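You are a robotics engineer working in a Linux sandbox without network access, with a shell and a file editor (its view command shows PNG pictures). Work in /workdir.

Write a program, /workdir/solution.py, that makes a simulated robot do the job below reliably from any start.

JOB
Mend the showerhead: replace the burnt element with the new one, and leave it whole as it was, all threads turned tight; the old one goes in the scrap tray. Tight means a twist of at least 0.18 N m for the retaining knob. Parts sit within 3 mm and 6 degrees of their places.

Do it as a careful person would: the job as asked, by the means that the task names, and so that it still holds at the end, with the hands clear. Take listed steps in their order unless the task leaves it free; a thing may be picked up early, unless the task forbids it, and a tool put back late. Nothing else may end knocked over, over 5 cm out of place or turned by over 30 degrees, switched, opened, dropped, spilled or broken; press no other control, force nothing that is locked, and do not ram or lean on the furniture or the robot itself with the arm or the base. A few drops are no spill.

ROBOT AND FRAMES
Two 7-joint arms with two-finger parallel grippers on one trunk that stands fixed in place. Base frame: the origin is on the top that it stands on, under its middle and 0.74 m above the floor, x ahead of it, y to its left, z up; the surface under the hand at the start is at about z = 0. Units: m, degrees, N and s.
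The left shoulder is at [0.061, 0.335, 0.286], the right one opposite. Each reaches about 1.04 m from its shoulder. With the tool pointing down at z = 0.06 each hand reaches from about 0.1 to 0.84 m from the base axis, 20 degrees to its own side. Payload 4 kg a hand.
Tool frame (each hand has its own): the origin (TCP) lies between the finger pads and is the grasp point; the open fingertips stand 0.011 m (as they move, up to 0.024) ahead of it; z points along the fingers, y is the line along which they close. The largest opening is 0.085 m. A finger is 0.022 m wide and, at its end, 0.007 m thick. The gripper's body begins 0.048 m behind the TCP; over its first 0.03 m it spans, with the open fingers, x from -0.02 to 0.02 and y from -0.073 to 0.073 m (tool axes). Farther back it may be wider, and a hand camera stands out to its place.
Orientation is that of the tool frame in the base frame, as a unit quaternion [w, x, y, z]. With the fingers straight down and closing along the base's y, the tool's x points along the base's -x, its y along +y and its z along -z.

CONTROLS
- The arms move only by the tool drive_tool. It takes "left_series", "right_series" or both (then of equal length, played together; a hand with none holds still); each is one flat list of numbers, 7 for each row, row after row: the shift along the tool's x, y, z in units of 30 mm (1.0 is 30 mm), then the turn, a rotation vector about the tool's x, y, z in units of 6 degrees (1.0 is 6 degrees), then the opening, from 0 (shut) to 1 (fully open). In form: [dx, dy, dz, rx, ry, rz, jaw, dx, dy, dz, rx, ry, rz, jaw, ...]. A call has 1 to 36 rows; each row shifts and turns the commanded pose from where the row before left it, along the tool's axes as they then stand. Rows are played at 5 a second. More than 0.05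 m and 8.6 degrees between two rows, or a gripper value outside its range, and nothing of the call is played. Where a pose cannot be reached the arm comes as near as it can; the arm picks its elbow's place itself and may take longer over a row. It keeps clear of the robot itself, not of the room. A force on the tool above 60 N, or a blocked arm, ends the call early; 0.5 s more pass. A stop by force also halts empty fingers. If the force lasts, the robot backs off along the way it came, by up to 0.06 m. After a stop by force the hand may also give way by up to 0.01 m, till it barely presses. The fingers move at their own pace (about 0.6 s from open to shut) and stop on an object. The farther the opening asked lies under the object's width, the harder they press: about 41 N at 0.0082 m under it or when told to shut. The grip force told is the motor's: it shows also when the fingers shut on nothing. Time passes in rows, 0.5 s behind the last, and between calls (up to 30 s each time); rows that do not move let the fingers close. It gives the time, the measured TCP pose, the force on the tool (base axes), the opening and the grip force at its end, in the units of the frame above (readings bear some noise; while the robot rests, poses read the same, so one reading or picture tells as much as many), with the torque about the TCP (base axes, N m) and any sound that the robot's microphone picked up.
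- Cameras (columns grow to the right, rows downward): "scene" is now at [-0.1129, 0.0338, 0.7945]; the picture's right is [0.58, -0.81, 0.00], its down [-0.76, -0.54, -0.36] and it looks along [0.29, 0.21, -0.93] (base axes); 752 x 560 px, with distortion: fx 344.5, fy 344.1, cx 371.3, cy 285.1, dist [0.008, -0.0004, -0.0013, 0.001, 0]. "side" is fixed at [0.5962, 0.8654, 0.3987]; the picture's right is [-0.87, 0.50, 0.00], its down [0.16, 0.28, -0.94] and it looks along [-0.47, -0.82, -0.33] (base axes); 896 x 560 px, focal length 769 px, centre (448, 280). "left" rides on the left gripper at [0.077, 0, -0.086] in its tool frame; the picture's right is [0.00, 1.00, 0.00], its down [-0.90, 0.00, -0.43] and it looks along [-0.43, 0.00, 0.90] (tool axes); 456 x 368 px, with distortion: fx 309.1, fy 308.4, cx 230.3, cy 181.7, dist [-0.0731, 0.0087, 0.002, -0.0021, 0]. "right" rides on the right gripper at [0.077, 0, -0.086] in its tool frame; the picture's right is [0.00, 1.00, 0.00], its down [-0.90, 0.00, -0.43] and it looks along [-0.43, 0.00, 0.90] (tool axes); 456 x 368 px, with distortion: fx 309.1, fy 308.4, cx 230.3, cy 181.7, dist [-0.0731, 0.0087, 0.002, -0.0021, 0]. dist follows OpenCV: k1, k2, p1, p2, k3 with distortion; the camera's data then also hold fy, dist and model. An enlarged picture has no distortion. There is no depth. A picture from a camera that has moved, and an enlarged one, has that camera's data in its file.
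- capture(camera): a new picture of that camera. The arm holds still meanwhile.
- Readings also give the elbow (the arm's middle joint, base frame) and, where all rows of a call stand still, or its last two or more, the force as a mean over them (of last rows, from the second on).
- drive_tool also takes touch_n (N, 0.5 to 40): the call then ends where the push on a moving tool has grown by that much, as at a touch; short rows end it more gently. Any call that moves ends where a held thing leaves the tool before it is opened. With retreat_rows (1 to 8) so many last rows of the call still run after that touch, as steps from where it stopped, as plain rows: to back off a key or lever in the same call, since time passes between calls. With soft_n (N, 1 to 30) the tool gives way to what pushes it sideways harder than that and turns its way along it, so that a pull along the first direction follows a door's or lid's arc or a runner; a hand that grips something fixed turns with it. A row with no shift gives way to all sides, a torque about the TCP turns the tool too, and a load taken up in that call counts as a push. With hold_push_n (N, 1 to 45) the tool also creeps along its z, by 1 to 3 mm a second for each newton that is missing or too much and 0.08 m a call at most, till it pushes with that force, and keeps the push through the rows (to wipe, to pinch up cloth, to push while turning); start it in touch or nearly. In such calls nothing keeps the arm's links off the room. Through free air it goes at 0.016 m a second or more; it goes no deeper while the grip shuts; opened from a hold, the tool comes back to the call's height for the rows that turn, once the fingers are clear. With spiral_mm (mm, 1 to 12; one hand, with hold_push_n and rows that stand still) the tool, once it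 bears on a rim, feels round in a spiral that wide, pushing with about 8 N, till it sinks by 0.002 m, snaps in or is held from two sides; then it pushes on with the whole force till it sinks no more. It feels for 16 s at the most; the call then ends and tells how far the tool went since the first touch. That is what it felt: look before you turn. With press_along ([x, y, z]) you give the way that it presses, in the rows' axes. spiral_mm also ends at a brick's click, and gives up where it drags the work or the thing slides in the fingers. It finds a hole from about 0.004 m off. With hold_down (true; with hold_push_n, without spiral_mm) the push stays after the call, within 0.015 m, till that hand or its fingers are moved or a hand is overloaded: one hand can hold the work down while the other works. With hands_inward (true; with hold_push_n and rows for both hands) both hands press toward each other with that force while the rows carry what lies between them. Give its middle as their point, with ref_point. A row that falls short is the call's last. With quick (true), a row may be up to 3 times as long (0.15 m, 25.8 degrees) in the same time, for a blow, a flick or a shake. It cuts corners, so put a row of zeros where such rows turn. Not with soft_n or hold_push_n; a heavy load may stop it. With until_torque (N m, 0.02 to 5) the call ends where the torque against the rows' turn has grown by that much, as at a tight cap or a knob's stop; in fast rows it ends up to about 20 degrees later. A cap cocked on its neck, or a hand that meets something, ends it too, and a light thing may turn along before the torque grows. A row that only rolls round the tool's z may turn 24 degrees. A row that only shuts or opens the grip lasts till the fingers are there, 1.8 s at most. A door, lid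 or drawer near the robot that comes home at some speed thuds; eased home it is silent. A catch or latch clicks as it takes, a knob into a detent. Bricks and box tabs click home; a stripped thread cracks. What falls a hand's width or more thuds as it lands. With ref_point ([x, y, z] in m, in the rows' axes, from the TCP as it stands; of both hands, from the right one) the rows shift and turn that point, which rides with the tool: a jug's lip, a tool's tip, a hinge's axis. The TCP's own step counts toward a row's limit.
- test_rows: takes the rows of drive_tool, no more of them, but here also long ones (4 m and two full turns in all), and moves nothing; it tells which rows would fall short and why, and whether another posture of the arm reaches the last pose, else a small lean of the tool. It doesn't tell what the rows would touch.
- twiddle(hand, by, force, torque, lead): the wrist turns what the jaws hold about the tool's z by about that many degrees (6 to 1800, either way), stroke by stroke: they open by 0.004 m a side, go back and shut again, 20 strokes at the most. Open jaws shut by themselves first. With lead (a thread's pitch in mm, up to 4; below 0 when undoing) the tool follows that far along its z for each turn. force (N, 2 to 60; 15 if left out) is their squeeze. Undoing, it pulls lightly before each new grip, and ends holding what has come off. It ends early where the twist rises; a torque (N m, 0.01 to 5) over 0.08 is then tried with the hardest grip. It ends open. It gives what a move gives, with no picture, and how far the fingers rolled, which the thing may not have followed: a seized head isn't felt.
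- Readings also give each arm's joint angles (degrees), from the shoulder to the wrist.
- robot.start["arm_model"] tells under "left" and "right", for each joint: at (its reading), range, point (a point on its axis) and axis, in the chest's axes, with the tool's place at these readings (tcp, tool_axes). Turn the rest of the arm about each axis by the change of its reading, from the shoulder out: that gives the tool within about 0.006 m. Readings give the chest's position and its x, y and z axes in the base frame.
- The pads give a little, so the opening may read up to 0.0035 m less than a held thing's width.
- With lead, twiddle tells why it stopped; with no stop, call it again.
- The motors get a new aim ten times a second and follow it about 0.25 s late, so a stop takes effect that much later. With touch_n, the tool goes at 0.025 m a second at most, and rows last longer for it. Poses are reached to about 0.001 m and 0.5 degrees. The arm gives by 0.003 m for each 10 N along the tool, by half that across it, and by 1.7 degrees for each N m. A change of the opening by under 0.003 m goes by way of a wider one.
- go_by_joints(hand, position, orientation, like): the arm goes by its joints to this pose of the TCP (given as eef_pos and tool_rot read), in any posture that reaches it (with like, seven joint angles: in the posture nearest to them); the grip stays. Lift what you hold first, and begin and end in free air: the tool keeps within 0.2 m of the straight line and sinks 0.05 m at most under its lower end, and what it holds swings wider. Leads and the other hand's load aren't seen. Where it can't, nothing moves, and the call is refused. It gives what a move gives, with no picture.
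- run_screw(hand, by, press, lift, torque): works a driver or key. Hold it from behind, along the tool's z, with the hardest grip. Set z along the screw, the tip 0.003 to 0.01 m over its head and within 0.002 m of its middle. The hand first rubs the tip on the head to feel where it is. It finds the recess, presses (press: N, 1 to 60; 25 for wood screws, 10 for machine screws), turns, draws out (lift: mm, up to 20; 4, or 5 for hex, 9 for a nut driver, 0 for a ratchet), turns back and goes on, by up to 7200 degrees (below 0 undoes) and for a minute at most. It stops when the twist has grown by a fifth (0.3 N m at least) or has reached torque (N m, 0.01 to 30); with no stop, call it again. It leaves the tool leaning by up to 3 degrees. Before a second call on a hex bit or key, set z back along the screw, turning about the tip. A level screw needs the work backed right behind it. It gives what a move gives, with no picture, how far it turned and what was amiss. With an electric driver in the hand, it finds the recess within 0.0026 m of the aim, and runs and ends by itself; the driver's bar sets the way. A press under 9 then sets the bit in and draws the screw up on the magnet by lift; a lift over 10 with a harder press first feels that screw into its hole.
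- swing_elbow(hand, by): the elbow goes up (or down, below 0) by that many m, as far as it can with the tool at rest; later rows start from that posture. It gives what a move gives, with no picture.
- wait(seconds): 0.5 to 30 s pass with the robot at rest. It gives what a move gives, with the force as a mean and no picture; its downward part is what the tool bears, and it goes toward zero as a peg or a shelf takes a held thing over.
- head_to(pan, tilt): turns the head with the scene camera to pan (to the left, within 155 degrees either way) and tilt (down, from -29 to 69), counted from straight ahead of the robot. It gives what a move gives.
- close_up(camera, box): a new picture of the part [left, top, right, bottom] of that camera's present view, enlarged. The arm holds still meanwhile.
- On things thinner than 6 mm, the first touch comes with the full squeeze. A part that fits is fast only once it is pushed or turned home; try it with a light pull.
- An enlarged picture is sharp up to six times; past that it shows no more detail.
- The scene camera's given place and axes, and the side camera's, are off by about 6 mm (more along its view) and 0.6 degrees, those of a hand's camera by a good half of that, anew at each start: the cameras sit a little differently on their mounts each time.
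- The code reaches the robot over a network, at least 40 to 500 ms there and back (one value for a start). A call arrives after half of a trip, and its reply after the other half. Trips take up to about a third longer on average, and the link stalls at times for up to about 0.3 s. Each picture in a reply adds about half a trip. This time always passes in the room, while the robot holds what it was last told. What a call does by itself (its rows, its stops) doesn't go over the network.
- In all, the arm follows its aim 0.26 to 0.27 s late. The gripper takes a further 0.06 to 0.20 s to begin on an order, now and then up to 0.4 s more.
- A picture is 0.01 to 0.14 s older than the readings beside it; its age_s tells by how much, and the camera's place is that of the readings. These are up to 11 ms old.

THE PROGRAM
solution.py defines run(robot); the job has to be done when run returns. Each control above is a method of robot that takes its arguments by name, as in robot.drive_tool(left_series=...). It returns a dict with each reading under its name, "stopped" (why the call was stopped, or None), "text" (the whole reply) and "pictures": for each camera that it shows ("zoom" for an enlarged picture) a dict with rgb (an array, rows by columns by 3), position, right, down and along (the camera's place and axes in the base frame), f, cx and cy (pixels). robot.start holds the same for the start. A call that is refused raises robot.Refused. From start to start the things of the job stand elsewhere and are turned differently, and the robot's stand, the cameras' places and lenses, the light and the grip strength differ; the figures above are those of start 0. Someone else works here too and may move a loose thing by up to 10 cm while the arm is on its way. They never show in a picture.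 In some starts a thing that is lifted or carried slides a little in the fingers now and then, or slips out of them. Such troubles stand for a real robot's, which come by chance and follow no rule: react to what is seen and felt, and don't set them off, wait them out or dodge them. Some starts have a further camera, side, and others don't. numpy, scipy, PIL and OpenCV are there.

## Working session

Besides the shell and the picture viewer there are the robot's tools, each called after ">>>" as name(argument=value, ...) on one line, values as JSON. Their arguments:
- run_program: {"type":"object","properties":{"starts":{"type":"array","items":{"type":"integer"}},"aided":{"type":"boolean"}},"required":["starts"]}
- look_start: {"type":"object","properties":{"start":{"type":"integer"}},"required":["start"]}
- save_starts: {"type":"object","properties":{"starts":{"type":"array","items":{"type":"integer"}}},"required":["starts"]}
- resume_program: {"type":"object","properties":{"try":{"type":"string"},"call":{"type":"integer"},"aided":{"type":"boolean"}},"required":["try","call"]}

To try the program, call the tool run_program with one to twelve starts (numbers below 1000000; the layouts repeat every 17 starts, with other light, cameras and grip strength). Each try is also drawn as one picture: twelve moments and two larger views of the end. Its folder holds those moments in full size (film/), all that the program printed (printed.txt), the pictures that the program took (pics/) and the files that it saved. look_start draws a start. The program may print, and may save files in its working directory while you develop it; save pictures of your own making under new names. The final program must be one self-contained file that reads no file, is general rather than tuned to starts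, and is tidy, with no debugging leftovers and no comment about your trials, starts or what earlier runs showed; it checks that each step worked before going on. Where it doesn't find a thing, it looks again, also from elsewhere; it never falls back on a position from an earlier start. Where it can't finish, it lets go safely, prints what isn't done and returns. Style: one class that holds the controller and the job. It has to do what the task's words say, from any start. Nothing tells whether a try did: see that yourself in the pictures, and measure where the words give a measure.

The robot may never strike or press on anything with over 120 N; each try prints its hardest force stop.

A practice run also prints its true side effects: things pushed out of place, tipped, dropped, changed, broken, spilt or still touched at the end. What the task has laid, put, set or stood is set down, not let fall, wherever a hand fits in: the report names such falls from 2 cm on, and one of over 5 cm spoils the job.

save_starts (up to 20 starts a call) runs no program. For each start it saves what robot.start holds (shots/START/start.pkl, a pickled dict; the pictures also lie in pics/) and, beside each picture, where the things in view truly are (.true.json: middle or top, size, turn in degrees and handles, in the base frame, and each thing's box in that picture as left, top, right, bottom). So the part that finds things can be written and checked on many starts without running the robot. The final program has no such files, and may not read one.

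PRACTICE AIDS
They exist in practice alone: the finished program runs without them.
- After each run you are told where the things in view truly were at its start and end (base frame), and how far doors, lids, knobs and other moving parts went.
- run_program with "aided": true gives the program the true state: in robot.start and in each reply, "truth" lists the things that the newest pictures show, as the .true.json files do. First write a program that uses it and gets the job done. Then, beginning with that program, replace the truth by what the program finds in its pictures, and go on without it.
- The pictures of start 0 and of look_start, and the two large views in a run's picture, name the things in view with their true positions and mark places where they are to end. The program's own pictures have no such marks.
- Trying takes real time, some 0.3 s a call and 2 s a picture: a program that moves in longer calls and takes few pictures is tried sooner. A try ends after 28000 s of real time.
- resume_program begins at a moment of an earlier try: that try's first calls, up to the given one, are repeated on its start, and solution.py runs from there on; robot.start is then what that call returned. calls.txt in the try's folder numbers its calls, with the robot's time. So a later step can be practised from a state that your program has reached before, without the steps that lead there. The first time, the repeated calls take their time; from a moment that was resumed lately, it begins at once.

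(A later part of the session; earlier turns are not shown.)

```bash
cd /workdir && cat src/g_handle.py
```

```text
    # ---------------------------------------------------------- handling the parts

    @staticmethod
    def grip_height(name, tilt):
        """The TCP's height over a part's foot; a leaning hand reaches deeper."""
        return PARTS[name].grip - 0.00023 * abs(tilt)

    @staticmethod
    def half_height(name, axis):
        """How high a part's middle is over its lowest point."""
        return PARTS[name].height / 2.0 * abs(axis[2]) + PARTS[name].radius * np.hypot(*axis[:2])

    def resting_foot(self, name, place, axis):
        """Where the foot of a part is that rests with its middle over this place."""
        return place + self.half_height(name, axis) * UP - PARTS[name].height / 2.0 * axis

    def leaning_axis(self, hand, yaw, lean):
        """The held part's axis at this yaw, with the hand leaning this much more than for carrying it."""
        return self.tool_axes([0.0, 0.0, 0.0, yaw, self.upright_tilt(hand) + lean]) @ self.held[hand].axis

    def holds(self, hand, width):
        return abs(self.state[hand + "_width"] - width) < 0.0045

    def grasp(self, hand, name, foot):
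        """Grasp an upright part, as the hand is now turned."""
        yaw, tilt = self.aim[hand][3:]
        self.grasp_at(hand, name, np.r_[foot + self.grip_height(name, tilt) * UP, yaw, tilt], foot, UP)

    def grasp_at(self, hand, name, pose, foot, axis):
        """Come down to a pose, and shut the fingers on a part that has this foot and axis."""
        part, held_axis = PARTS[name], self.tool_axes(pose).T @ axis
        width = part.height if abs(held_axis[1]) > 0.5 else part.width
        self.jaw[hand] = (width + FINGER_ROOM) / FULL_OPENING
        middle = foot + part.height / 2.0 * axis
        top = max(middle[2] + self.half_height(name, axis), ROD_TOP if name in self.stack else 0.0)
        self.ease_down(hand, self.raised(pose, max(pose[2] + 0.028, top + TIP_AHEAD + 0.004)))
        if self.move(hand, pose, step=0.005, touch_n=6.0) and self.aim[hand][2] > pose[2] + 0.002:
            raise RuntimeError(f"the fingers met something on the way down to the {name}")
        self.set_jaw(hand, 0.0)
        if not self.holds(hand, width):
            self.set_jaw(hand, width + FINGER_ROOM)
            raise RuntimeError(f"the fingers missed the {name}")
        tcp, tool = self.measured(hand)
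        held_foot = tool.T @ (middle - tcp) * [1.0, 0.0, 1.0] - part.height / 2.0 * held_axis
        self.held[hand] = SimpleNamespace(name=name, foot=held_foot, axis=held_axis, width=width)

    def let_go(self, hand):
        """Open the fingers, and tell where the part's foot stands."""
        foot = self.held_pose(hand)[0]
        width, self.held[hand] = self.held[hand].width, None
        self.set_jaw(hand, width + FINGER_ROOM)
        return foot

    def upright_tilt(self, hand):
        """The hand's tilt at which what it holds stands upright. A part held by its ends lies at any tilt."""
        x, y, z = self.held[hand].axis
        return np.degrees(np.arctan2(x, -z)) if abs(y) < 0.5 else 0.0

    def carrying_pose(self, hand, foot, yaw, lean=0.0):
        """The pose in which the held part has its foot at this place."""
        pose = np.array([0.0, 0.0, 0.0, yaw, self.upright_tilt(hand) + lean])
        pose[:3] = foot - self.tool_axes(pose) @ self.held[hand].foot
        return pose

    def resting_pose(self, hand, place, yaw, lean):
        """The pose in which the held part, leaning this much, rests on a place."""
        foot = self.resting_foot(self.held[hand].name, place, self.leaning_axis(hand, yaw, lean))
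        return self.carrying_pose(hand, foot, yaw, lean)

    def lower(self, hand, pose, slowly_from):
        """Lower the held part to the pose, slowly from this far above. Tell how much higher it came to rest."""
        self.ease_down(hand, self.raised(pose, pose[2] + slowly_from))
        self.move(hand, self.raised(pose, pose[2] - MOST_SLIDE), step=0.004, touch_n=4.0)
        return self.measured(hand)[0][2] - pose[2]

    def set_down(self, hand, place, yaw, lean):
        """Set the held part on a place. If it rests too high, as on some other thing, keep it and tell False."""
        name = self.held[hand].name
        leeway = 0.005 if hand in self.mount and self.fit_held(hand) else MOST_SLIDE
        if self.lower(hand, self.resting_pose(hand, place, yaw, lean), 0.025) > leeway:
            return False
        axis = self.leaning_axis(hand, yaw, lean)
        self.loose[name] = np.r_[(self.let_go(hand) + PARTS[name].height / 2.0 * axis)[:2], place[2]]
        if name in self.fallen or axis[2] < 0.5:
            self.fallen[name] = axis
        return True

    def lift(self, hand, foot_height):
        rise = foot_height - self.held_pose(hand)[0][2]
        self.move_to_height(hand, self.aim[hand][2] + max(rise, 0.0), step=0.008)

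    def reach_for(self, hand, name, tilts):
        """The cost and the pose for grasping a loose part; else None."""
        foot = self.loose[name]
        like = self.parked_yaw.get((hand, name))
        choices = [choice for tilt in tilts
                   for choice in self.pose_choices(hand, foot, foot[2] + self.grip_height(name, tilt), like, [tilt])]
        return (self.best_pose(hand, choices, self.room([name]))
                or self.best_pose(hand, [(cost + 2.0, pose) for cost, pose in choices], self.room([name, "clutter"])))

    def hover_over(self, hand, name, pose):
        """Go over a loose part, so low that a leaning hand's camera has it in view. Give its fit, or None."""
        foot, part = self.loose[name], PARTS[name]
        in_view = pose[2] + 0.06 / max(np.sin(np.radians(-pose[4])), 0.1)
        self.go_to_rest(OTHER[hand])
        self.travel(hand, self.raised(pose, min(HOVER_HEIGHT, in_view)), pose)
        view = self.close_up(hand, foot + part.height * UP, part.radius + 0.03)
        return self.confirm(view, name, foot, 0.016, [-0.001, 0.001] if hand in self.mount else None)

    def pick_up(self, hand, name, pose):
        """Look at a loose part and take it, unless it turns out to be elsewhere."""
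        expected, found = self.loose[name], self.hover_over(hand, name, pose)
        if found and hand not in self.mount:
            self.calibrate(hand, name, np.r_[found.foot[:2], expected[2]])
            found = self.hover_over(hand, name, pose)
        if not found:
            self.lost = (hand, name)
            found = self.search_for(hand, name, partial(self.find_loose, name=name))
            self.lost, self.loose[name] = None, found.foot
            if np.linalg.norm(found.foot[:2] - expected[:2]) > 0.008:
                return
            found = self.hover_over(hand, name, pose) or found
        foot = np.r_[found.foot[:2], np.clip(found.foot[2], 0.0, TRAY_FLOOR)]
        self.grasp(hand, name, foot)
        del self.loose[name]
        self.lift(hand, foot[2] + 0.03)

    def fetch(self, hand, name):
        """Take a loose part with the hand upright. One that can't be had so is first put on a free place."""
        for _ in range(5):
            if self.held[OTHER[hand]]:
                self.park(OTHER[hand], taker=hand)
            if self.held[hand] and (self.held[hand].name != name or abs(self.upright_tilt(hand)) > MOST_TILT):
                self.park(hand, taker=hand)
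            if self.held[hand]:
                return
            upright = self.reach_for(hand, name, [0.0])
            options = [(upright[0] - 1.5, hand, upright[1])] if upright else []
            if not upright or upright[0] > 1.5:
                for helper, extra in ((hand, 0.0), (OTHER[hand], 1.0)):
                    found = self.reach_for(helper, name, GRASP_TILTS)
                    options += [(found[0] + extra, helper, found[1])] if found else []
            if not options:
                raise RuntimeError(f"neither hand can get at the {name}")
            _, helper, pose = min(options, key=lambda option: option[0])
            self.pick_up(helper, name, pose)
        raise RuntimeError(f"the {name} could not be picked up")

    def free_place(self, hand, taker, lean):
        """The place and yaw for setting the held part on the bare table, off the holder's way and in taker's reach."""
        name, points, room = self.held[hand].name, self.map_points(), self.room()
        part = PARTS[name]
        spare = self.depth(self.open_at[0] & (self.heights() == 0.0)) - part.radius
        from_rod, from_way = self.showerhead_distance(HOLDER_WAY)
        crowding = np.maximum(0.028 - spare, 0.0) + np.maximum(0.075 + part.radius - from_way, 0.0)
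        cost = 3.0 * from_rod + 50.0 * crowding + 10.0 * spare
        cost[(spare < 0.01) | (from_way < 0.035 + part.radius) | (points[..., 0] < 0.02 + part.radius)] = np.inf
        if "new element" in self.loose:
            cost[np.linalg.norm(points - self.loose["new element"][:2], axis=-1) < 0.06 + part.radius] = np.inf
        best = (np.inf, None, None)
        while cost.min() < best[0]:
            cell = np.unravel_index(cost.argmin(), MAP_SHAPE)
            place, place_cost = np.r_[points[cell], 0.0], cost[cell]
            cost[np.linalg.norm(points - place[:2], axis=-1) < 0.025] = np.inf
            choices = [(effort, self.resting_pose(hand, place, pose[3], lean))
                       for effort, pose in self.pose_choices(hand, place, 0.0)]
            found = self.best_pose(hand, choices, room)
            axis = self.leaning_axis(hand, found[1][3], lean) if found else UP
            taken = found and self.best_pose(taker, self.pose_choices(taker, place, part.grip) if axis[2] > 0.5
                                             else self.turning_choices(taker, name, place, axis), room)
            if taken and place_cost + taken[0] + found[0] < best[0]:
                best = (place_cost + taken[0] + found[0], place, found[1][3])
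        if best[1] is None:
            raise RuntimeError(f"there is no free place for the {name}")
        return best[1:]

    def park(self, hand, taker):
        """Set the held part down on a free place: upright if the hand can lean that far, else on its side or top."""
        name, tilt = self.held[hand].name, self.upright_tilt(hand)
        lean = next(lean for lean in (0.0, 90.0, -90.0, 180.0, -180.0) if TILT_RANGE[0] < tilt + lean < TILT_RANGE[1])
        for _ in range(5):
            place, yaw = self.free_place(hand, taker, lean)
            pose = self.resting_pose(hand, place, yaw, lean)
            self.go_to_rest(OTHER[hand])
            if (self.try_travel(hand, self.raised(pose, self.hover_height(hand)), pose)
                    and self.is_bare(hand, place, PARTS[name].radius + 0.005)
                    and self.set_down(hand, place, yaw, lean)):
                self.parked_yaw[hand, name] = yaw
                return
            self.open_at[0] &= np.linalg.norm(self.map_points() - place[:2], axis=-1) > PARTS[name].radius
        raise RuntimeError(f"the {name} could not be set down")

    def is_scrapped(self, name):
        return name == "burnt element" and name in self.loose and self.tray[self.map_cells(self.loose[name])]

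    def reach_tray(self, hand):
        """The cost and the pose for standing the burnt element in the scrap tray; else None."""
        depth = self.depth(self.tray)
        height = TRAY_FLOOR + PARTS["burnt element"].grip
        inner = np.argwhere(depth > min(0.04, depth.max() - 0.008))
        cells = [tuple(cell) for cell in inner if not np.any(cell % 2)]
        choices = [(cost + 30.0 * (depth.max() - depth[cell]), pose) for cell in cells[::len(cells) // 12 + 1]
                   for cost, pose in self.pose_choices(hand, self.map_points()[cell], height, None, TRAY_TILTS)[::2]]
        return self.best_pose(hand, choices, self.room(["burnt element"]))

    # --------------------------------------------------- standing up a fallen part

    def poses_along(self, hand, place, height, direction, tilts):
        """Poses over a place, with their costs, in which the fingers close at right angles to a direction."""
        middle = self.facing_out(hand, place)
        choices = self.pose_choices(hand, place, height, middle + self.wrap(self.bearing(direction) - middle), tilts)
        return [(abs(pose[3] - middle) / 90.0 + 0.4 * tilts.index(pose[4]), pose) for _, pose in choices
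                if abs(self.heading(pose[3] + 90.0) @ direction[:2]) < 0.1]

    def turning_choices(self, hand, name, place, axis):
        """The same for a grasp from which a fallen part can be turned. Best is a hand that leans to the part's top."""
        height = place[2] + max(LOWEST_GRIP, self.half_height(name, axis) + 0.008)
        half_width = PARTS[name].radius if abs(axis[2]) > 0.5 else PARTS[name].height / 2.0
        choices = []
        for cost, pose in self.poses_along(hand, place, height, axis, TURNING_TILTS):
            leaning = np.sign(pose[4]) * self.heading(pose[3])
            pose[:2] += max(LOWEST_GRIP - half_width, 0.008) * leaning
            choices.append((cost + 4.0 * (leaning @ axis[:2] < -0.5), pose))
        return choices

    def lifting_choices(self, hand, name, place, axis):
        """The same for taking it away from a tight spot. The fingers stay high, and take a lying part by its ends."""
        height = place[2] + (PARTS[name].height + 0.008 if abs(axis[2]) > 0.5 else HIGH_GRIP)
        choices = self.poses_along(hand, place, height, np.cross(axis, UP), GRASP_TILTS)
        for _, pose in choices:
            pose[:2] -= 0.015 * self.tool_axes(pose)[:2, 2]
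        return choices

    def reach_fallen(self, name):
        """Go over a fallen part, to turn it or, if it is hemmed in, to take it away. Give the hand and its grasp."""
        place, axis = self.loose[name], self.fallen[name]
        for choices, without, leeway in ((self.turning_choices, [name], 0.0),
                                         (self.lifting_choices, [name, "clutter"], 0.01)):
            for hand in (self.worker, OTHER[self.worker]):
                found = self.best_pose(hand, choices(hand, name, place + leeway * UP, axis), self.room(without))
                if found:
                    pose = self.raised(found[1], found[1][2] - leeway)
                    self.go_to_rest(OTHER[hand])
                    if self.try_travel(hand, self.raised(pose, HOVER_HEIGHT), pose):
                        return hand, pose
        raise RuntimeError(f"neither hand can get at the fallen {name}")

    def stand_up(self, name):
        """Turn a fallen part, a quarter turn at a time, till it is seen to stand upright."""
        for _ in range(6):
            for hand in HANDS:
                if self.held[hand]:
                    self.park(hand, taker=hand)
            if not self.view_fallen(name, self.loose[name]):
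                self.lost = (self.worker, name)
                raise RuntimeError(f"the {name} is not where it was")
            place, axis = self.loose[name], self.fallen[name]
            if axis[2] > 0.5 or self.is_scrapped(name):
                del self.fallen[name]
                return
            hand, pose = self.reach_fallen(name)
            self.grasp_at(hand, name, pose, self.resting_foot(name, place, axis), axis)
            del self.loose[name]
            self.move_to_height(hand, self.aim[hand][2] + 0.03, step=0.008)
        raise RuntimeError(f"the {name} could not be stood up")

    # ----------------------------------------------------------- holding the pipe

    def shift_showerhead(self):
        """Slide the showerhead by its top part to the place nearby where the hands have the most room."""
        hand, name = self.worker, self.stack[-1]
        from_rod, from_pipe = self.showerhead_distance()
        outline, room = self.map_points()[(from_rod < 0.055) | (from_pipe < 0.015)], self.room(["showerhead"])[0]
        goals = [self.found_at + MOST_SHIFT * self.heading(angle) for angle in range(0, 360, 30)]
        goals = [goal for goal in goals if room[self.map_cells(outline + goal - self.rod)].min() > 0.005]
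        merits = [self.room_merit(goal, {}) for goal in goals]
        if max(merits, default=-np.inf) > -np.inf:
            self.view_showerhead()
            self.grasp(hand, name, self.seat(name))
            shift = goals[np.argmax(merits)] - self.rod
            self.move(hand, self.aim[hand] + np.r_[shift, 0.0, 0.0, 0.0], step=0.004, touch_n=15.0)
            self.rod = self.let_go(hand)[:2]

    def make_room(self):
        """Clear the loose parts from the holder's way; if they are not what hinders, shift the showerhead."""
        hand, from_way = self.worker, self.showerhead_distance(HOLDER_WAY)[1]
        if self.room_merit(self.rod, self.loose) > -np.inf:
            return
        if self.held[hand]:
            self.park(hand, taker=hand)
        if self.room_merit(self.rod, {}) == -np.inf:
            return self.shift_showerhead()
        gaps = {name: from_way[self.map_cells(place)] - PARTS[name].radius for name, place in self.loose.items()}
        for name in sorted(gaps, key=gaps.get):
            if name != "burnt element" and self.room_merit(self.rod, self.loose) == -np.inf:
                self.fetch(hand, name)
                self.park(hand, taker=hand)

    def hold_pipe(self):
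        """Take the pipe with the other hand while the worker waits over the rod."""
        hand, holder = self.worker, OTHER[self.worker]
        self.view_pipe()
        plan = self.plan_hold(hand, self.joints(hand), self.aim[hand])
        if plan is None:
            self.make_room()
            self.worker = None
            raise RuntimeError("the hands have no room to work at the showerhead together")
        self.move(hand, np.r_[self.rod, HOVER_HEIGHT, plan.wait_yaw, 0.0])
        self.jaw[holder] = PIPE_OPENING / FULL_OPENING
        planned, grip = self.rod, self.pipe_pose(plan.lean)
        plan.retreat = self.pipe_pose(plan.lean, PIPE_APPROACH)
        if not self.travel_by_joints(holder, plan.retreat, grip, [plan.elbow_out]):
            raise RuntimeError(f"the {holder} hand has no free way to the pipe")
        self.hold = plan
        if not self.measure_rod() or np.linalg.norm(self.rod - planned) > 0.004:
            raise RuntimeError("the showerhead has been moved")
        self.move(holder, self.pipe_pose(plan.lean, 0.04))
        if self.move(holder, grip, step=0.006, touch_n=6.0):
            raise RuntimeError("the fingers met something on the way to the pipe")
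        if abs(self.set_jaw(holder, 0.0) - PIPE_WIDTH) > 0.004:
            raise RuntimeError("the fingers missed the pipe")
        view = self.measure_rod()
        if not view:
            raise RuntimeError("the showerhead could not be measured")
        return view

    def release_pipe(self):
        """Raise the worker to where it waits, and take the holder away."""
        hand, holder = OTHER[self.hold.holder], self.hold.holder
        waiting = np.r_[self.aim[hand][:3], self.hold.wait_yaw, self.aim[hand][4]]
        self.move(hand, waiting)
        self.move_to_height(hand, max(waiting[2], self.hover_height(hand)), step=0.03)
        self.set_jaw(holder, PIPE_OPENING)
        self.move(holder, self.hold.retreat, step=0.03)
        self.hold = None
        self.go_to_rest(holder)

    # ------------------------------------------------------------------ the knob

    def grasp_knob(self, view):
        """Take the knob where the picture shows it on its thread. Give its place."""
        foot = self.foot_on_rod(view, "knob")
        if foot is None:
            raise RuntimeError("the knob is not on the rod")
        foot[2] = np.clip(foot[2], PARTS["knob"].seat, THREAD_START)
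        self.grasp(self.worker, "knob", foot)
        self.held[self.worker].foot = PARTS["knob"].grip * UP
        return foot

    def turn_knob(self, foot, yaw, step=ROLL_STEP, **options):
        """Turn the held knob along its thread. Give its new place, and whether the torque ended the turn."""
        hand = self.worker
        start = self.aim[hand][3]
        yaws = np.linspace(start, yaw, 1 + int(np.ceil(abs(yaw - start) / step - 1e-6)))
        follow = self.carrying_pose(hand, foot + PITCH * (yaw - start) / 360.0 * UP, yaw)
        stopped = self.drive(hand, [*(self.carrying_pose(hand, foot, turned) for turned in yaws), follow], **options)
        return foot + PITCH * (self.aim[hand][3] - start) / 360.0 * UP, stopped

    def regrip_knob(self, foot, yaw):
        """Open the fingers, roll the hand to this yaw and take the knob again, in its middle."""
        hand, grip, width = self.worker, PARTS["knob"].grip, PARTS["knob"].width
        start = np.r_[foot + grip * UP, self.aim[hand][3], 0.0]
        roll = [self.aim[hand], *self.line(self.aim[hand], start), start,
                *self.line(start, np.r_[start[:3], yaw, 0.0], turn=ROLL_STEP)]
        self.held[hand] = None
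        self.drive(hand, roll + roll[-1:] * 2, [(width + FINGER_ROOM) / FULL_OPENING] * len(roll) + [0.0] * 2)
        if not self.holds(hand, width):
            raise RuntimeError("the fingers missed the knob")
        self.held[hand] = SimpleNamespace(name="knob", foot=grip * UP, axis=-UP, width=width)

    def knob_is_on_thread(self):
        """Try the held knob with a light pull."""
        hand = self.worker
        rest = self.aim[hand]
        for rise in (0.002, 0.004):
            self.drive(hand, [self.raised(rest, rest[2] + rise)] * 3)
            pull = -self.mean_force(hand)[2]
            if pull > 3.0:
                break
        self.drive(hand, [rest])
        return pull > 3.0

    def lift_knob(self):
        """Lift the held knob off the rod if its thread lets it go. Tell whether it is off."""
        hand = self.worker
        rest = self.aim[hand]
        if self.knob_is_on_thread() or self.move_to_height(hand, rest[2] + 0.016, step=0.003, touch_n=5.0):
            self.move(hand, rest, step=0.004)
            return False
        return True

    def tighten_knob(self, foot):
        """Turn the seated knob on, slowly, as far as the pads take it along. Tell whether it measures tight."""
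        hand, (low, high) = self.worker, self.hold.stroke
        if self.aim[hand][3] < low + 3.0 * LAST_TURN:
            self.regrip_knob(foot, min(low + 5.0 * LAST_TURN, high))
        twists = []
        for _ in range(3):
            self.drive(hand, self.line(self.aim[hand], self.aim[hand] - [0.0, 0.0, 0.0, LAST_TURN, 0.0], turn=4.0))
            twists.append(self.state[hand + "_ft_torque"][2])
        return np.median(twists) >= TIGHT_TORQUE

    def try_thread(self, place, yaw):
        """Set the held knob on the rod at this place and turn it under a light push. Tell whether the thread took."""
        hand, foot = self.worker, np.r_[place, THREAD_START]
        rest = self.lower(hand, self.carrying_pose(hand, foot, yaw), 0.014)
        pressed = max(min(rest - 0.0015, -0.001), rest - 0.005)
        self.turn_knob(foot + pressed * UP, yaw - THREAD_TURN, step=8.0)
        self.move_to_height(hand, self.measured(hand)[0][2])
        if self.knob_is_on_thread():
            return True
        self.lift(hand, THREAD_START + 0.014)
        return False

    def start_thread(self):
        """Get the held knob onto its thread, trying round the rod's middle if need be."""
        hand = self.worker
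        yaw = max(self.hold.wait_yaw, self.hold.stroke[0] + THREAD_TURN)
        for radius, count in THREAD_SEARCHES:
            self.move(hand, np.r_[self.rod, HOVER_HEIGHT, yaw, 0.0], step=0.008, still=1)
            self.measure_rod()
            self.fit_held(hand)
            places = [self.rod] + [self.rod + radius * self.heading(yaw + 360.0 * k / count) for k in range(count)]
            if any(self.try_thread(place, yaw) for place in places):
                return
        raise RuntimeError("the knob did not take on the thread")
```

```bash
cd /workdir && cat src/h_job.py src/f_look.py
```

```text
    # ------------------------------------------------------------------- the job

    def choose_worker(self):
        """The worker is the hand that leaves the other the most room and best reaches the parts and the tray."""
        merits = {}
        for hand in HANDS:
            if self.over_rod(hand) is not None:
                errands = [self.reach_tray(hand)] + [self.reach_for(hand, name, [0.0]) for name in self.loose]
                effort = sum(0.1 * found[0] if found else 0.6 for found in errands)
                merits[hand] = max(self.hold_merit(hand), -10.0) - effort
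        if not merits:
            raise RuntimeError("neither hand can get at the showerhead")
        self.worker, self.rod_yaw = max(merits, key=merits.get), None

    def unscrew_knob(self):
        hand = self.worker
        if "knob" in self.stack:
            foot = self.grasp_knob(self.hold_pipe())
            low, high = self.hold.stroke
            while True:
                foot, _ = self.turn_knob(foot, high)
                if foot[2] > PARTS["knob"].seat + 0.005 and self.lift_knob():
                    break
                if foot[2] > ROD_TOP + 0.002:
                    raise RuntimeError("the knob does not come off")
                self.regrip_knob(foot, low)
            self.stack.remove("knob")
            self.release_pipe()
        if self.held[hand]:
            self.park(hand, taker=hand)

    def take_off(self, name):
        hand = self.worker
        if name in self.stack:
            self.view_showerhead()
            self.grasp(hand, name, self.seat(name))
            self.lift(hand, ROD_TOP + 0.008)
            self.stack.remove(name)
        if self.held[hand]:
            self.park(hand, taker=hand)

    def pull_element(self):
        hand, name = self.worker, "burnt element"
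        if name in self.stack:
            self.hold_pipe()
            self.grasp(hand, name, self.seat(name))
            self.move_to_height(hand, self.aim[hand][2] + 0.012, step=0.002)
            self.lift(hand, ROD_TOP + 0.008)
            self.stack.remove(name)
            self.release_pipe()

    def scrap_element(self):
        name = "burnt element"
        self.pull_element()
        if self.is_scrapped(name):
            return
        for _ in range(4):
            for hand in (self.worker, OTHER[self.worker]):
                found = self.reach_tray(hand)
                if found:
                    break
            else:
                raise RuntimeError("neither hand can get at the scrap tray")
            self.fetch(hand, name)
            pose = found[1]
            self.travel(hand, self.raised(pose, self.hover_height(hand)), pose)
            tray = self.find_scrap_tray(self.capture(hand))
            if tray is None or self.depth(tray)[self.map_cells(pose)] < 0.03:
                self.tray = self.search_for(hand, "scrap tray", self.find_scrap_tray)
                self.in_tray |= self.tray
                self.update_ground()
                continue
            if self.set_down(hand, np.r_[pose[:2], TRAY_FLOOR], *pose[3:]):
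                self.move_to_height(hand, HOVER_HEIGHT, step=0.03, still=1)
                if not self.shows_scrap(self.capture(hand)):
                    self.lost = (hand, name)
                    raise RuntimeError("the burnt element is not to be seen in the scrap tray")
                return
        raise RuntimeError("the burnt element could not be set down in the scrap tray")

    def slide_onto_rod(self, name):
        """Lower the held part over the rod. If it comes to rest on the rod's tip, try again, also beside its middle."""
        hand = self.worker
        for aside in ROD_SEARCH:
            self.view_showerhead()
            self.fit_held(hand)
            pose = self.carrying_pose(hand, self.seat(name, self.rod + aside), self.rod_yaw)
            if self.lower(hand, pose, ROD_TOP + 0.018 - PARTS[name].seat) < MOST_SLIDE:
                return
            self.lift(hand, ROD_TOP + 0.018)
        raise RuntimeError(f"the {name} did not go onto the rod")

    def push_home(self):
        """Press the held element into its catch."""
        self.move_to_height(self.worker, self.aim[self.worker][2] - 0.012, step=0.002, touch_n=20.0)

    def put_on(self, name):
        if name not in self.stack:
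            self.fetch(self.worker, name)
            self.slide_onto_rod(name)
            self.stack.append(name)
            if name == "new element":
                self.push_home()
            self.let_go(self.worker)
        self.check_seat(name)

    def check_seat(self, name):
        """See that the part sits in its place. If it is too high, an element is pressed again and a cover taken off."""
        hand, foot = self.worker, self.find_on_rod(name)
        if foot is None:
            self.stack.remove(name)
            self.lost = (hand, name)
            raise RuntimeError(f"the {name} is not to be seen on the rod")
        if foot[2] - PARTS[name].seat < (KNOB_TOLERANCE if name == "knob" else SEAT_TOLERANCE):
            return
        if name == "new element":
            self.grasp(hand, name, foot)
            self.push_home()
        elif name in COVERS:
            self.grasp(hand, name, foot)
            self.lift(hand, ROD_TOP + 0.018)
            self.stack.remove(name)
        raise RuntimeError(f"the {name} does not sit in its place")

    def screw_knob(self):
        hand = self.worker
        if "knob" not in self.stack:
            self.fetch(hand, "knob")
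        view = self.hold_pipe()
        if "knob" in self.stack:
            foot = self.grasp_knob(view)
        else:
            self.start_thread()
            self.stack.append("knob")
            foot = np.r_[self.rod, THREAD_START]
        low, high = self.hold.stroke
        turned, tight = 0.0, False
        while not tight:
            if turned > MOST_TURNS * 360.0:
                raise RuntimeError("the knob does not become tight")
            foot[2] = max(foot[2], PARTS["knob"].seat)
            self.regrip_knob(foot, high)
            foot, stopped = self.turn_knob(foot, low, until_torque=SEATING_TORQUE)
            tight = stopped and self.tighten_knob(foot)
            turned += max(high - self.aim[hand][3], 3.0 * LAST_TURN)
        self.let_go(hand)
        self.release_pipe()
        self.check_seat("knob")

    def rise(self, hand):
        """Take a hand up to where it hovers. If the other arm is in its way, it steps aside."""
        height = max(self.aim[hand][2], self.hover_height(hand))
        risen = self.attempt(partial(self.move_to_height, hand, height, step=0.01))
        if not risen and "out of reach" in self.state["text"]:
            away = self.heading(self.bearing(self.aim[hand][:2] - self.arms[OTHER[hand]].base))
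            self.move(hand, self.aim[hand] + np.r_[0.03 * away, 0.0, 0.0, 0.0], step=0.01)
            self.move_to_height(hand, height, step=0.01)

    def recover(self):
        """Get the hands into free air. What is on the rod stays there."""
        for hand in HANDS:
            held = self.held[hand]
            if held and (held.name in self.stack or not self.holds(hand, held.width)):
                self.let_go(hand)
                if held.name not in self.stack:
                    self.lost = (hand, held.name)
        if self.hold:
            hand = OTHER[self.hold.holder]
            if not self.held[hand]:
                self.set_jaw(hand, PARTS["knob"].width + FINGER_ROOM)
            self.move_to_height(hand, max(self.aim[hand][2], ROD_TOP + 0.012 + PARTS["knob"].grip), step=0.008)
            self.release_pipe()
        for hand in HANDS:
            self.rise(hand)

    def withdraw(self):
        """Set down what is still held, and take both hands away."""
        for hand in HANDS:
            if self.held[hand]:
                self.park(hand, taker=hand)
        for hand in HANDS:
            self.go_to_rest(hand)

    def steps(self):
        return [("find the showerhead, the new element and the scrap tray", self.survey),
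                ("unscrew the knob", self.unscrew_knob),
                *((f"take off the {name}", partial(self.take_off, name)) for name in COVERS),
                ("move the burnt element to the scrap tray", self.scrap_element),
                *((f"put on the {name}", partial(self.put_on, name)) for name in ("new element", *COVERS[::-1])),
                ("screw the knob tight", self.screw_knob)]

    def attempt(self, action):
        """Do something; if it goes wrong, say why and tell False."""
        try:
            action()
            return True
        except (RuntimeError, self.robot.Refused) as trouble:
            print(f"Trouble: {trouble}.")
            return False

    def get_ready(self):
        if self.worker is None and self.tray is not None:
            self.choose_worker()
        if self.lost:
            self.find_lost()
        for name in list(self.fallen):
            self.stand_up(name)

    def do_step(self, action):
        for _ in range(TRIES):
            if self.attempt(self.get_ready) and self.attempt(action):
                return True
            self.attempt(self.recover)
        return False

    def mend(self):
        steps = self.steps()
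        while steps and self.do_step(steps[0][1]):
            steps.pop(0)
        self.attempt(self.withdraw)
        print("Not done: " + "; ".join(words for words, _ in steps) + "." if steps else "The showerhead is mended.")


def run(robot):
    Mender(robot).mend()

    # ------------------------------------------------------------------- looking

    def look_around(self, hand, poses):
        """Pictures from a hand's place of rest and from those of the poses that it can reach."""
        self.go_to_rest(OTHER[hand])
        self.go_to_rest(hand)
        yield self.capture(hand)
        for x, y, z, turn, tilt in poses:
            pose = np.array([x, y * SIDE[hand], z, 180.0 + turn * SIDE[hand], tilt])
            way = self.route(hand, pose, pose)
            if way is not None:
                self.drive(hand, way + [pose])
                yield self.capture(hand)

    def look_again(self, hand):
        """Pictures from where the hand is, from higher up, and then from all over the table."""
        yield self.capture(hand)
        start = self.aim[hand]
        for aside in (0.0, 0.08, -0.08):
            pose = self.raised(start + np.r_[aside * self.heading(start[3] + 90.0), 0.0, 0.0, -start[4]], 0.33)
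            way = self.route(hand, pose, pose)
            if way is not None:
                self.drive(hand, way + [pose])
                yield self.capture(hand)
        for poses in SURVEYS:
            for looker in (hand, OTHER[hand]):
                yield from self.look_around(looker, poses)

    def find_showerhead(self, view):
        """The merit of the fit, the place of the rod and the direction of the pipe; else None."""
        name = self.top_shape()
        if "knob" in self.stack:
            knob = self.find(view, "knob", PARTS["knob"].seat)
            found = knob and self.confirm(view, name, self.seat(name, knob.foot), 0.012)
        else:
            found = self.find(view, name, self.seat(name)[2])
        if not found or found.score < SURE_FIT:
            return None
        pipe, merit = self.fit_pipe(view, found.foot)
        return (self.merit(found) + merit, found.foot[:2], pipe) if merit > 0.1 else None

    def find_loose(self, view, name):
        """The fit of a part that stands on the table or in a tray; else None."""
        found = self.find(view, name, TRAY_FLOOR / 2.0)
        if not found or found.score < SURE_FIT:
            return None
        found.foot[2] = TRAY_FLOOR / 2.0
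        return found

    def find_scrap_tray(self, view):
        cells = self.find_tray(view, "red")
        return cells if cells is not None and self.depth(cells).max() > 0.042 else None

    def shows_scrap(self, view):
        """Whether a picture shows the scrap tray with something in it as dark and as large as the burnt element."""
        tray = self.find_scrap_tray(view)
        if tray is None:
            return False
        inside = self.map_points()[self.depth(tray) > 0.008]
        points = np.c_[inside, np.full(len(inside), TRAY_HEIGHT)]
        points = points[self.visible(view, points, self.fingers(view))]
        return np.sum(self.sample(self.coloured(view, "dark"), self.project(view, points)) > 0.5) > 15

    def survey(self):
        """Find the showerhead, the new element and the scrap tray, and map the table."""
        for hand in HANDS:
            self.move_to_height(hand, max(self.aim[hand][2], 0.36))
        for hand in sorted(HANDS, key=lambda hand: -SIDE[hand] * self.aim[hand][1]):
            self.go_to_rest(hand)
        views = []
        for poses in SURVEYS:
            for hand in HANDS:
                views += self.look_around(hand, poses)
                self.learn_table_colour(hand, [view for view in views if view.hand == hand])
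            heads = list(filter(None, map(self.find_showerhead, views)))
            if heads:
                _, self.rod, self.pipe = max(heads, key=lambda head: head[0])
                self.found_at = self.rod
            elements = list(filter(None, (self.find_loose(view, "new element") for view in views)))
            trays = [cells for cells in map(self.find_scrap_tray, views) if cells is not None]
            if heads and elements and trays:
                self.loose["new element"] = max(elements, key=self.merit).foot
                self.tray = max(trays, key=np.sum)
                for view in views:
                    self.add_to_map(view)
                return
        things = (("the showerhead", heads), ("the new element", elements), ("the scrap tray", trays))
        raise RuntimeError(" and ".join(name for name, found in things if not found) + " could not be found")

    def search_for(self, hand, name, finder):
        """What the finder makes of the first picture that shows the thing."""
        for view in self.look_again(hand):
            found = finder(view)
            if found is not None:
                return found
        raise RuntimeError(f"the {name} could not be found")

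    def calibrate(self, hand, name, foot):
        """Look at a thing from two heights and several sides, to learn where the camera sits on the hand."""
        start, views = self.aim[hand], []
        middle, radius = foot + SHAPES[name].face[0] * UP, max(radius for _, radius in SHAPES[name].rings) + 0.018
        for rise, turn in ((0.06, 0.0), (0.0, 0.0), (0.0, 64.0), (0.0, -64.0)):
            for share in (1.0, 0.5):
                pose = start + share * np.array([0.0, 0.0, rise, turn, 0.0])
                way = self.route(hand, pose, pose)
                if way is not None:
                    self.drive(hand, way + [pose])
                    views.append(self.close_up(hand, middle, radius))
                    break
        self.travel(hand, start)
        mount = self.fit_mount(hand, views, name, foot)
        if mount is not None:
            self.mount[hand] = mount

    def top_shape(self):
        return "rose" if "rose" in self.stack else "body"

    def measure_rod(self, radius=0.07):
        """Measure the rod's place from where the worker is. Give the picture, or None if the rod is not there."""
        name = self.top_shape()
        view = self.close_up(self.worker, np.r_[self.rod, SHAPES[name].face[0] + self.seat(name)[2]], radius)
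        found = self.confirm(view, name, self.seat(name), 0.016)
        if found:
            self.rod = found.foot[:2]
        return view if found else None

    def follow_showerhead(self):
        _, self.rod, self.pipe = self.search_for(self.worker, "showerhead", self.find_showerhead)
        self.found_at = self.rod

    def hover_pose(self):
        """The pose in which the worker hovers over the rod."""
        pose = self.over_rod(self.worker, self.rod_yaw)
        if pose is None:
            hand, self.worker = self.worker, None
            raise RuntimeError(f"the {hand} hand can not get at the showerhead")
        self.rod_yaw = pose[3]
        return self.raised(pose, self.hover_height(self.worker))

    def hover_height(self, hand):
        return max(HOVER_HEIGHT, self.travel_height(hand))

    def view_showerhead(self):
        """Bring the worker over the showerhead and measure it. A wide load stays aside, out of the camera's way."""
        hand = self.worker
        radius = PARTS[self.held[hand].name].radius if self.held[hand] else 0.0
        for _ in range(3):
            self.go_to_rest(OTHER[hand])
            hover = self.hover_pose()
            aside = hover + np.r_[(radius + 0.015) * self.heading(hover[3]), 0.0, 0.0, 0.0]
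            if radius < 0.03 or not self.try_travel(hand, aside, hover):
                self.travel(hand, hover, self.raised(hover, PARTS["new element"].seat + PARTS["new element"].grip))
            if not self.measure_rod():
                self.follow_showerhead()
            elif hand in self.mount:
                return
            else:
                self.calibrate(hand, self.top_shape(), self.seat(self.top_shape()))
        raise RuntimeError("the showerhead could not be measured")

    def find_on_rod(self, name):
        """Look for a part on the rod, from other sides too if need be. Give its foot, or None."""
        hand, part = self.worker, PARTS[name]
        self.go_to_rest(OTHER[hand])
        for turn in (60.0, -120.0, 60.0):
            self.travel(hand, self.hover_pose())
            self.measure_rod()
            foot = self.foot_on_rod(self.close_up(hand, self.seat(name) + part.height * UP, part.radius + 0.015), name)
            if foot is not None:
                return foot
            self.rod_yaw += turn
        return None

    def find_lost(self):
        """Look for the part that has left the fingers: first on the rod, and then on the table."""
        hand, name = self.lost
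        self.loose.pop(name, None)
        self.fallen.pop(name, None)
        self.stack += [] if name in self.stack else [name]
        if self.find_on_rod(name) is None:
            self.stack.remove(name)
            self.find_on_table(hand, name)
        self.lost = None

    def look_choices(self, hand, place, turn):
        """Poses, with their costs, from which a hand's camera looks at a place from the side and above."""
        lens, like, choices = self.lenses[hand], self.facing_out(hand, place) + turn * SIDE[hand], []
        for height in (LOOK_HEIGHT, HOVER_HEIGHT):
            for cost, pose in self.pose_choices(hand, place, height, like, (0.0, -15.0)):
                eye, sight = (self.tool_axes(pose) @ np.c_[lens.origin, lens.axes[:, 2]]).T
                pose[:2] -= (eye - sight * (height + eye[2] - TRAY_HEIGHT) / sight[2])[:2]
                choices.append((cost + 10.0 * height, pose))
        return choices

    def view_fallen(self, name, place):
        """Look closely at a place where a part may lie in any way. Note how it lies, and tell whether it is there."""
        for hand, turn in ((self.worker, 20.0), (self.worker, -100.0), (OTHER[self.worker], 20.0)):
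            choice = self.best_pose(hand, self.look_choices(hand, place, turn), self.room())
            if choice is None:
                continue
            self.go_to_rest(OTHER[hand])
            self.jaw[hand] = 1.0
            matches = self.try_travel(hand, choice[1], choice[1]) and self.find_fallen(self.capture(hand), name)
            for match in matches or []:
                found = self.tell_ends(self.close_up(hand, match.place + 0.02 * UP, 0.045), name, match)
                if found:
                    self.loose[name], self.fallen[name] = found.place, found.axis
                    return True
        return False

    def find_on_table(self, hand, name):
        """Look all over the table for a part that has fallen, and closely at whatever seems to be it."""
        def finder(view):
            for match in self.find_fallen(view, name):
                if all(np.linalg.norm(match.place - place) > 0.02 for place in tried):
                    tried.append(match.place)
                    if self.view_fallen(name, match.place):
                        return match
            return None

        tried = []
        if name in END_MARKS:
            self.search_for(hand, name, finder)
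        else:
            self.loose[name] = self.search_for(hand, name, partial(self.find_loose, name=name)).foot

    def view_pipe(self):
        """Measure the showerhead with its pipe from above, and end over the rod with the elbow up."""
        hand = self.worker
        for _ in range(3):
            self.go_to_rest(OTHER[hand])
            hover = self.hover_pose()
            high = self.raised(hover + np.r_[0.04 * self.heading(self.pipe), 0.0, 0.0, 0.0], 0.27)
            if not self.travel_by_joints(hand, high, hover, ELBOW_CHOICES):
                self.travel(hand, high, hover)
            view = self.measure_rod(radius=0.13)
            pipe, merit = self.fit_pipe(view, self.rod) if view else (None, 0.0)
            if merit > 0.1:
                self.pipe = pipe
                return self.view_showerhead()
            self.follow_showerhead()
        raise RuntimeError("the showerhead's pipe could not be measured")

    def is_bare(self, hand, place, radius):
        """Look at the table round a place, and enter in the map what stands there."""
        distance = np.linalg.norm(self.map_points() - place[:2], axis=-1)
        taken = self.strange_cells(self.capture(hand)) & (distance < radius + 0.03)
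        self.open_at &= ~taken
        self.covered |= taken
        self.update_ground()
        return np.sum(taken & (distance < radius)) < 3
```

```bash
cd /workdir && cat src/d_see.py
```

```text
    # ------------------------------------------------------------------ pictures

    def read_lens(self, hand):
        """Where a hand's camera sits in the tool frame, and the size of its pictures."""
        picture = self.robot.start["pictures"][hand]
        tcp, tool = self.measured(hand)
        return SimpleNamespace(
            origin=tool.T @ (np.array(picture["position"]) - tcp), focal=picture["f"],
            axes=tool.T @ np.c_[picture["right"], picture["down"], picture["along"]],
            centre=np.array([picture["cx"], picture["cy"]]), size=np.array(picture["rgb"].shape[1::-1], float))

    def make_view(self, hand, picture):
        """A picture without distortion. Its camera's place follows from the tool's reading and the calibration."""
        lens, (tcp, tool) = self.lenses[hand], self.measured(hand)
        focal = np.array([picture["f"], picture.get("fy", picture["f"])], float)
        centre = np.array([picture["cx"], picture["cy"]], float)
        rgb = np.ascontiguousarray(picture["rgb"]).astype(np.float32)
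        if picture.get("dist") is not None:
            matrix = np.array([[focal[0], 0, centre[0]], [0, focal[1], centre[1]], [0, 0, 1]])
            maps = cv2.initUndistortRectifyMap(matrix, np.array(picture["dist"], float), None, matrix,
                                               rgb.shape[1::-1], cv2.CV_32FC1)
            rgb = cv2.remap(rgb, *maps, cv2.INTER_LINEAR, borderMode=cv2.BORDER_REPLICATE)
        log = np.log(cv2.GaussianBlur(rgb, (0, 0), 0.7) + 12.0)
        across, along = cv2.Sobel(log, -1, 1, 0) / 8.0, cv2.Sobel(log, -1, 0, 1) / 8.0
        tensor = np.dstack([(across ** 2 - along ** 2).sum(2), (2 * across * along).sum(2),
                            (across ** 2 + along ** 2).sum(2)])
        tensor = cv2.GaussianBlur(tensor, (0, 0), 1.0)
        view = SimpleNamespace(
            hand=hand, rgb=rgb, log=log, focal=focal, centre=centre, edges=tensor[..., :2] / (tensor[..., 2:] + 6e-4),
            given=(tcp + tool @ lens.origin, tool @ lens.axes), tool=(tcp, tool), width=self.state[hand + "_width"])
        self.remount(view, self.mount.get(hand, np.zeros(6)))
        return view

    def remount(self, view, mount):
        origin, axes = view.given
        view.origin, view.axes = origin + axes @ mount[:3], axes @ self.turn(mount[3:])

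    def capture(self, hand):
        return self.make_view(hand, self.call("capture", camera=hand)["pictures"][hand])

    def close_up(self, hand, point, radius):
        """An enlarged picture of what lies within radius of a point, as far as the camera sees it."""
        lens = self.lenses[hand]
        tcp, tool = self.measured(hand)
        local = lens.axes.T @ (tool.T @ (point - tcp) - lens.origin)
        half = lens.size * np.clip(lens.focal * radius / local[2] / lens.size[1], 0.12, 0.5)
        middle = np.clip(lens.centre + lens.focal * local[:2] / local[2], half, lens.size - half)
        box = [int(round(value)) for value in (*(middle - half), *(middle + half))]
        return self.make_view(hand, self.call("close_up", camera=hand, box=box)["pictures"]["zoom"])

    @staticmethod
    def project(view, points):
        local = (points - view.origin) @ view.axes
        return view.centre + view.focal * local[..., :2] / np.maximum(local[..., 2:], 1e-3)

    @staticmethod
    def on_plane(view, pixels, point, normal=UP):
        rays = np.c_[(pixels - view.centre) / view.focal, np.ones(len(pixels))] @ view.axes.T
        return view.origin + rays * (((point - view.origin) @ normal) / (rays @ normal))[:, None]

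    @staticmethod
    def sample(image, pixels):
        """The image at the pixels (any leading axes), zero outside it."""
        flat = pixels.reshape(-1, 2).astype(np.float32)
        grid = np.resize(flat, (len(flat) // 1024 + 1, 1024, 2))
        values = cv2.remap(image, grid, None, cv2.INTER_LINEAR, borderValue=0)
        return values.reshape(-1, *image.shape[2:])[:len(flat)].reshape(*pixels.shape[:-1], *image.shape[2:])

    @staticmethod
    def in_picture(view, pixels):
        return np.all((pixels > 2.0) & (pixels < np.array(view.rgb.shape[1::-1]) - 3.0), axis=-1)

    # -------------------------------------------------------- outlines of things

    @staticmethod
    def across(axis):
        first = np.cross(axis, [0.0, 1.0, 0.0] if abs(axis[1]) < 0.9 else [1.0, 0.0, 0.0])
        first /= np.linalg.norm(first)
        return first, np.cross(axis, first)

    @staticmethod
    def solids(name, foot, axis=UP):
        """The cylinders (foot, axis, length, radius) of a thing, which hide what lies behind them."""
        return [(foot + low * axis, axis, high - low, min(r_low, r_high))
                for low, r_low, high, r_high in SHAPES[name].sections]

    @staticmethod
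    def fingers(view):
        tcp, tool = view.tool
        return [(tcp + tool @ [x, side * (view.width / 2 + y), z], tool[:, 2], TIP_AHEAD - z - short, radius)
                for side in (1, -1)
                for x, y, z, short, radius in ((0.0065, 0.004, -0.02, 0.0, 0.006), (-0.0065, 0.004, -0.02, 0.0, 0.006),
                                               (0.0, 0.005, -0.02, 0.0, 0.006), (0.0, 0.016, -0.07, 0.02, 0.016))]

    def visible(self, view, points, solids):
        shown = self.in_picture(view, self.project(view, points))
        rays = view.origin - points
        for foot, axis, length, radius in solids:
            height, rise = (points - foot) @ axis, rays @ axis + 1e-9
            offset, drift = points - foot - np.outer(height, axis), rays - np.outer(rise, axis)
            a, b = (drift ** 2).sum(1) + 1e-12, (offset * drift).sum(1)
            root = np.sqrt(np.maximum(b ** 2 - a * ((offset ** 2).sum(1) - (radius - 0.0004) ** 2), 0.0))
            ends = np.sort([(0.0004 - height) / rise, (length - 0.0004 - height) / rise], axis=0)
            enter = np.maximum(np.maximum((-b - root) / a, ends[0]), 0.0)
            shown &= enter >= np.minimum((-b + root) / a, ends[1])
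        return shown

    def outline(self, view, name, foot, axis, hiders=(), rings=None):
        """Points on the visible edges of a thing, or on these rings alone, and the ways that the edges run there."""
        first, second = self.across(axis)
        points, ways = [], []
        for height, radius in rings or SHAPES[name].rings:
            angles = np.linspace(0.0, 2.0 * np.pi, int(14 + 900 * radius), endpoint=False)[:, None]
            points.append(foot + height * axis + radius * (np.cos(angles) * first + np.sin(angles) * second))
            ways.append(np.cos(angles) * second - np.sin(angles) * first)
        eye = view.origin - foot
        distance = np.hypot(eye @ first, eye @ second)
        for low, r_low, high, r_high in [] if rings else SHAPES[name].sections:
            if high - low > 0.014 and distance > 1.3 * r_low:
                shares = np.linspace(0.15, 0.85, int((high - low) / 0.005))[:, None]
                for side in (1, -1):
                    angle = np.arctan2(eye @ second, eye @ first) + side * np.arccos(r_low / distance)
                    out = np.cos(angle) * first + np.sin(angle) * second
                    way = (high - low) * axis + (r_high - r_low) * out
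                    points.append(foot + low * axis + r_low * out + shares * way)
                    ways.append(np.tile(way / np.linalg.norm(way), (len(shares), 1)))
        points, ways = np.vstack(points), np.vstack(ways)
        shown = self.visible(view, points, [*self.solids(name, foot, axis), *self.fingers(view), *hiders])
        return points[shown], ways[shown]

    def edge_normals(self, view, points, ways):
        pixels = self.project(view, points)
        tangent = self.project(view, points + 1e-4 * ways) - pixels
        tangent /= np.linalg.norm(tangent, axis=-1, keepdims=True) + 1e-12
        return pixels, tangent[..., ::-1] * [1.0, -1.0]

    def edge_support(self, view, points, ways):
        """For each point, how well an edge of the picture runs along its way: 1 at best, 0 by chance."""
        pixels, normals = self.edge_normals(view, points, ways)
        doubled = np.stack([normals[..., 0] ** 2 - normals[..., 1] ** 2, 2.0 * normals.prod(-1)], axis=-1)
        return (self.sample(view.edges, pixels) * doubled).sum(-1)

    def edge_matches(self, view, points, ways, reach):
        """For outline points, the pixels of the nearest clear edge within reach (m), across the outline."""
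        pixels, normals = self.edge_normals(view, points, ways)
        reach = max(reach * view.focal[0] / np.linalg.norm(points.mean(0) - view.origin), 1.6)
        steps = np.arange(-np.ceil(reach) - 1.0, np.ceil(reach) + 1.1, 0.5)
        profile = self.sample(view.rgb, pixels[:, None] + steps[:, None] * normals[:, None])
        slope = ndimage.gaussian_filter1d(profile, 1.5, axis=1, order=1, mode="nearest")
        slope = np.linalg.norm(slope, axis=2) / (profile.mean((1, 2))[:, None] + 12.0)
        peak = (slope[:, 1:-1] >= slope[:, :-2]) & (slope[:, 1:-1] > slope[:, 2:])
        liking = peak * np.sqrt(slope[:, 1:-1]) * np.exp(-0.5 * (steps[1:-1] / reach) ** 2)
        best, rows = liking.argmax(1) + 1, np.arange(len(points))
        before, here, after = (slope[rows, best + k] for k in (-1, 0, 1))
        offset = steps[best] + 0.25 * (after - before) / np.maximum(2.0 * here - before - after, 1e-6)
        found = (liking.max(1) > 0.0) & (here > 0.008)
        weights = np.minimum(here / 0.04, 1.0)
        return points[found], normals[found], (pixels + offset[:, None] * normals)[found], weights[found]

    def dot_matches(self, view, name, foot, axis, hiders, reach):
        """The same for the spray holes of the rose, each against the ring that it belongs to."""
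        height, radii = SHAPES[name].dots
        middle = foot + height * axis
        size = 0.0012 * view.focal[0] / np.linalg.norm(middle - view.origin)
        grey = view.rgb.mean(2)
        near, far = (cv2.GaussianBlur(grey, (0, 0), k * size) for k in (0.7, 2.0))
        dark = (far - near) / (far + 12.0)
        peaks = (dark == ndimage.maximum_filter(dark, int(4 * size) | 1)) & (dark > 0.05)
        v, u = np.array(np.nonzero(peaks[1:-1, 1:-1])) + 1
        pixels = np.c_[u, v].astype(float)
        for k, (before, after) in enumerate(((dark[v, u - 1], dark[v, u + 1]), (dark[v - 1, u], dark[v + 1, u]))):
            pixels[:, k] += 0.5 * (after - before) / np.maximum(2.0 * dark[v, u] - before - after, 1e-6)
        out = self.on_plane(view, pixels, middle, axis) - middle
        distance = np.linalg.norm(out, axis=1, keepdims=True)
        ring = radii[np.abs(distance - radii).argmin(1)][:, None]
        points = middle + out * ring / distance
        keep = (np.abs(distance - ring)[:, 0] < reach + 0.0004) & self.visible(
            view, points, [*self.solids(name, foot, axis), *self.fingers(view), *hiders])
        normals = self.edge_normals(view, points, np.cross(axis, out / distance))[1]
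        return points[keep], normals[keep], pixels[keep], np.full(keep.sum(), 3.0)

    def matches(self, view, name, foot, axis, hiders, reach):
        points, ways = self.outline(view, name, foot, axis, hiders)
        if len(points) < 12:
            return None
        found = [self.edge_matches(view, points, ways, reach)]
        if hasattr(SHAPES[name], "dots"):
            found.append(self.dot_matches(view, name, foot, axis, hiders, reach))
        return [np.concatenate(column) for column in zip(*found)]

    def fit(self, view, name, foot, axis, freedom, hiders=()):
        """Move a thing's outline onto the picture's edges.

        The rows of freedom are the shifts and turns about the foot (six numbers) that are to be expected.
        Gives the foot, the axis, the share of the outline that was met and the number of its points in view.
        """
        freedom = np.array(freedom, float)
        total = np.zeros(len(freedom))
        for reach in (0.002, 0.0015, 0.001, 0.0006, 0.0005):
            found = self.matches(view, name, foot, axis, hiders, reach)
            if found is None or len(found[0]) < 10:
                return SimpleNamespace(foot=foot, axis=axis, score=0.0, points=0)
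            points, normals, targets, weights = found
            pixels = self.project(view, points)
            error = ((targets - pixels) * normals).sum(1)
            jacobian = np.array([((self.project(view, points + 0.01 * (row[:3] + np.cross(row[3:], points - foot)))
                                   - pixels) * normals).sum(1) / 0.01 for row in freedom]).T
            spread = max(0.35 * reach * view.focal[0] / np.linalg.norm(foot - view.origin), 0.5)
            step = np.zeros(len(freedom))
            for _ in range(5):
                trust = weights / (1.0 + ((error - jacobian @ step) / spread) ** 2) ** 2
                step = np.linalg.solve(jacobian.T @ (jacobian * trust[:, None]) + np.eye(len(step)),
                                       jacobian.T @ (trust * error) - total)
            total += step
            foot, axis = foot + step @ freedom[:, :3], self.turn(step @ freedom[:, 3:]) @ axis
        points, ways = self.outline(view, name, foot, axis, hiders)
        score = self.edge_support(view, points, ways).mean() if len(points) else 0.0
        return SimpleNamespace(foot=foot, axis=axis, score=score, points=len(points))

    def search(self, view, name, foot, axis, shifts, hiders=()):
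        """The shift of a thing at which its outline agrees best with the picture, and that agreement."""
        points, ways = self.outline(view, name, foot, axis, hiders)
        if len(points) < 12:
            return shifts[0], 0.0
        scores = self.edge_support(view, points + shifts[:, None], ways).mean(1)
        return shifts[scores.argmax()], scores.max()

    @staticmethod
    def grid(reach, step, first=(1.0, 0.0, 0.0), second=(0.0, 1.0, 0.0)):
        marks = np.arange(-reach, reach + step / 2, step)
        return np.array([a * np.array(first) + b * np.array(second) for a in marks for b in marks])

    def fit_standing(self, view, name, foot, reach, hiders, rises):
        """Find an upright thing within reach of a place, or of those that lie this much higher on the line of sight."""
        sight = foot + SHAPES[name].face[0] * UP - view.origin
        shifts = self.grid(reach, max(1.6 * np.linalg.norm(sight) / view.focal[0], reach / 30.0))
        freedom = np.eye(3, 6) * [[0.01], [0.01], [0.003 if len(rises) > 1 else 0.0003]]
        starts = [foot + rise * sight / sight[2] for rise in rises]
        starts = [start + self.search(view, name, start, UP, shifts, hiders)[0] for start in starts]
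        return max((self.fit(view, name, start, UP, freedom, hiders) for start in starts), key=self.merit)

    @staticmethod
    def merit(found):
        return found.score * found.points / (found.points + 20.0)
```

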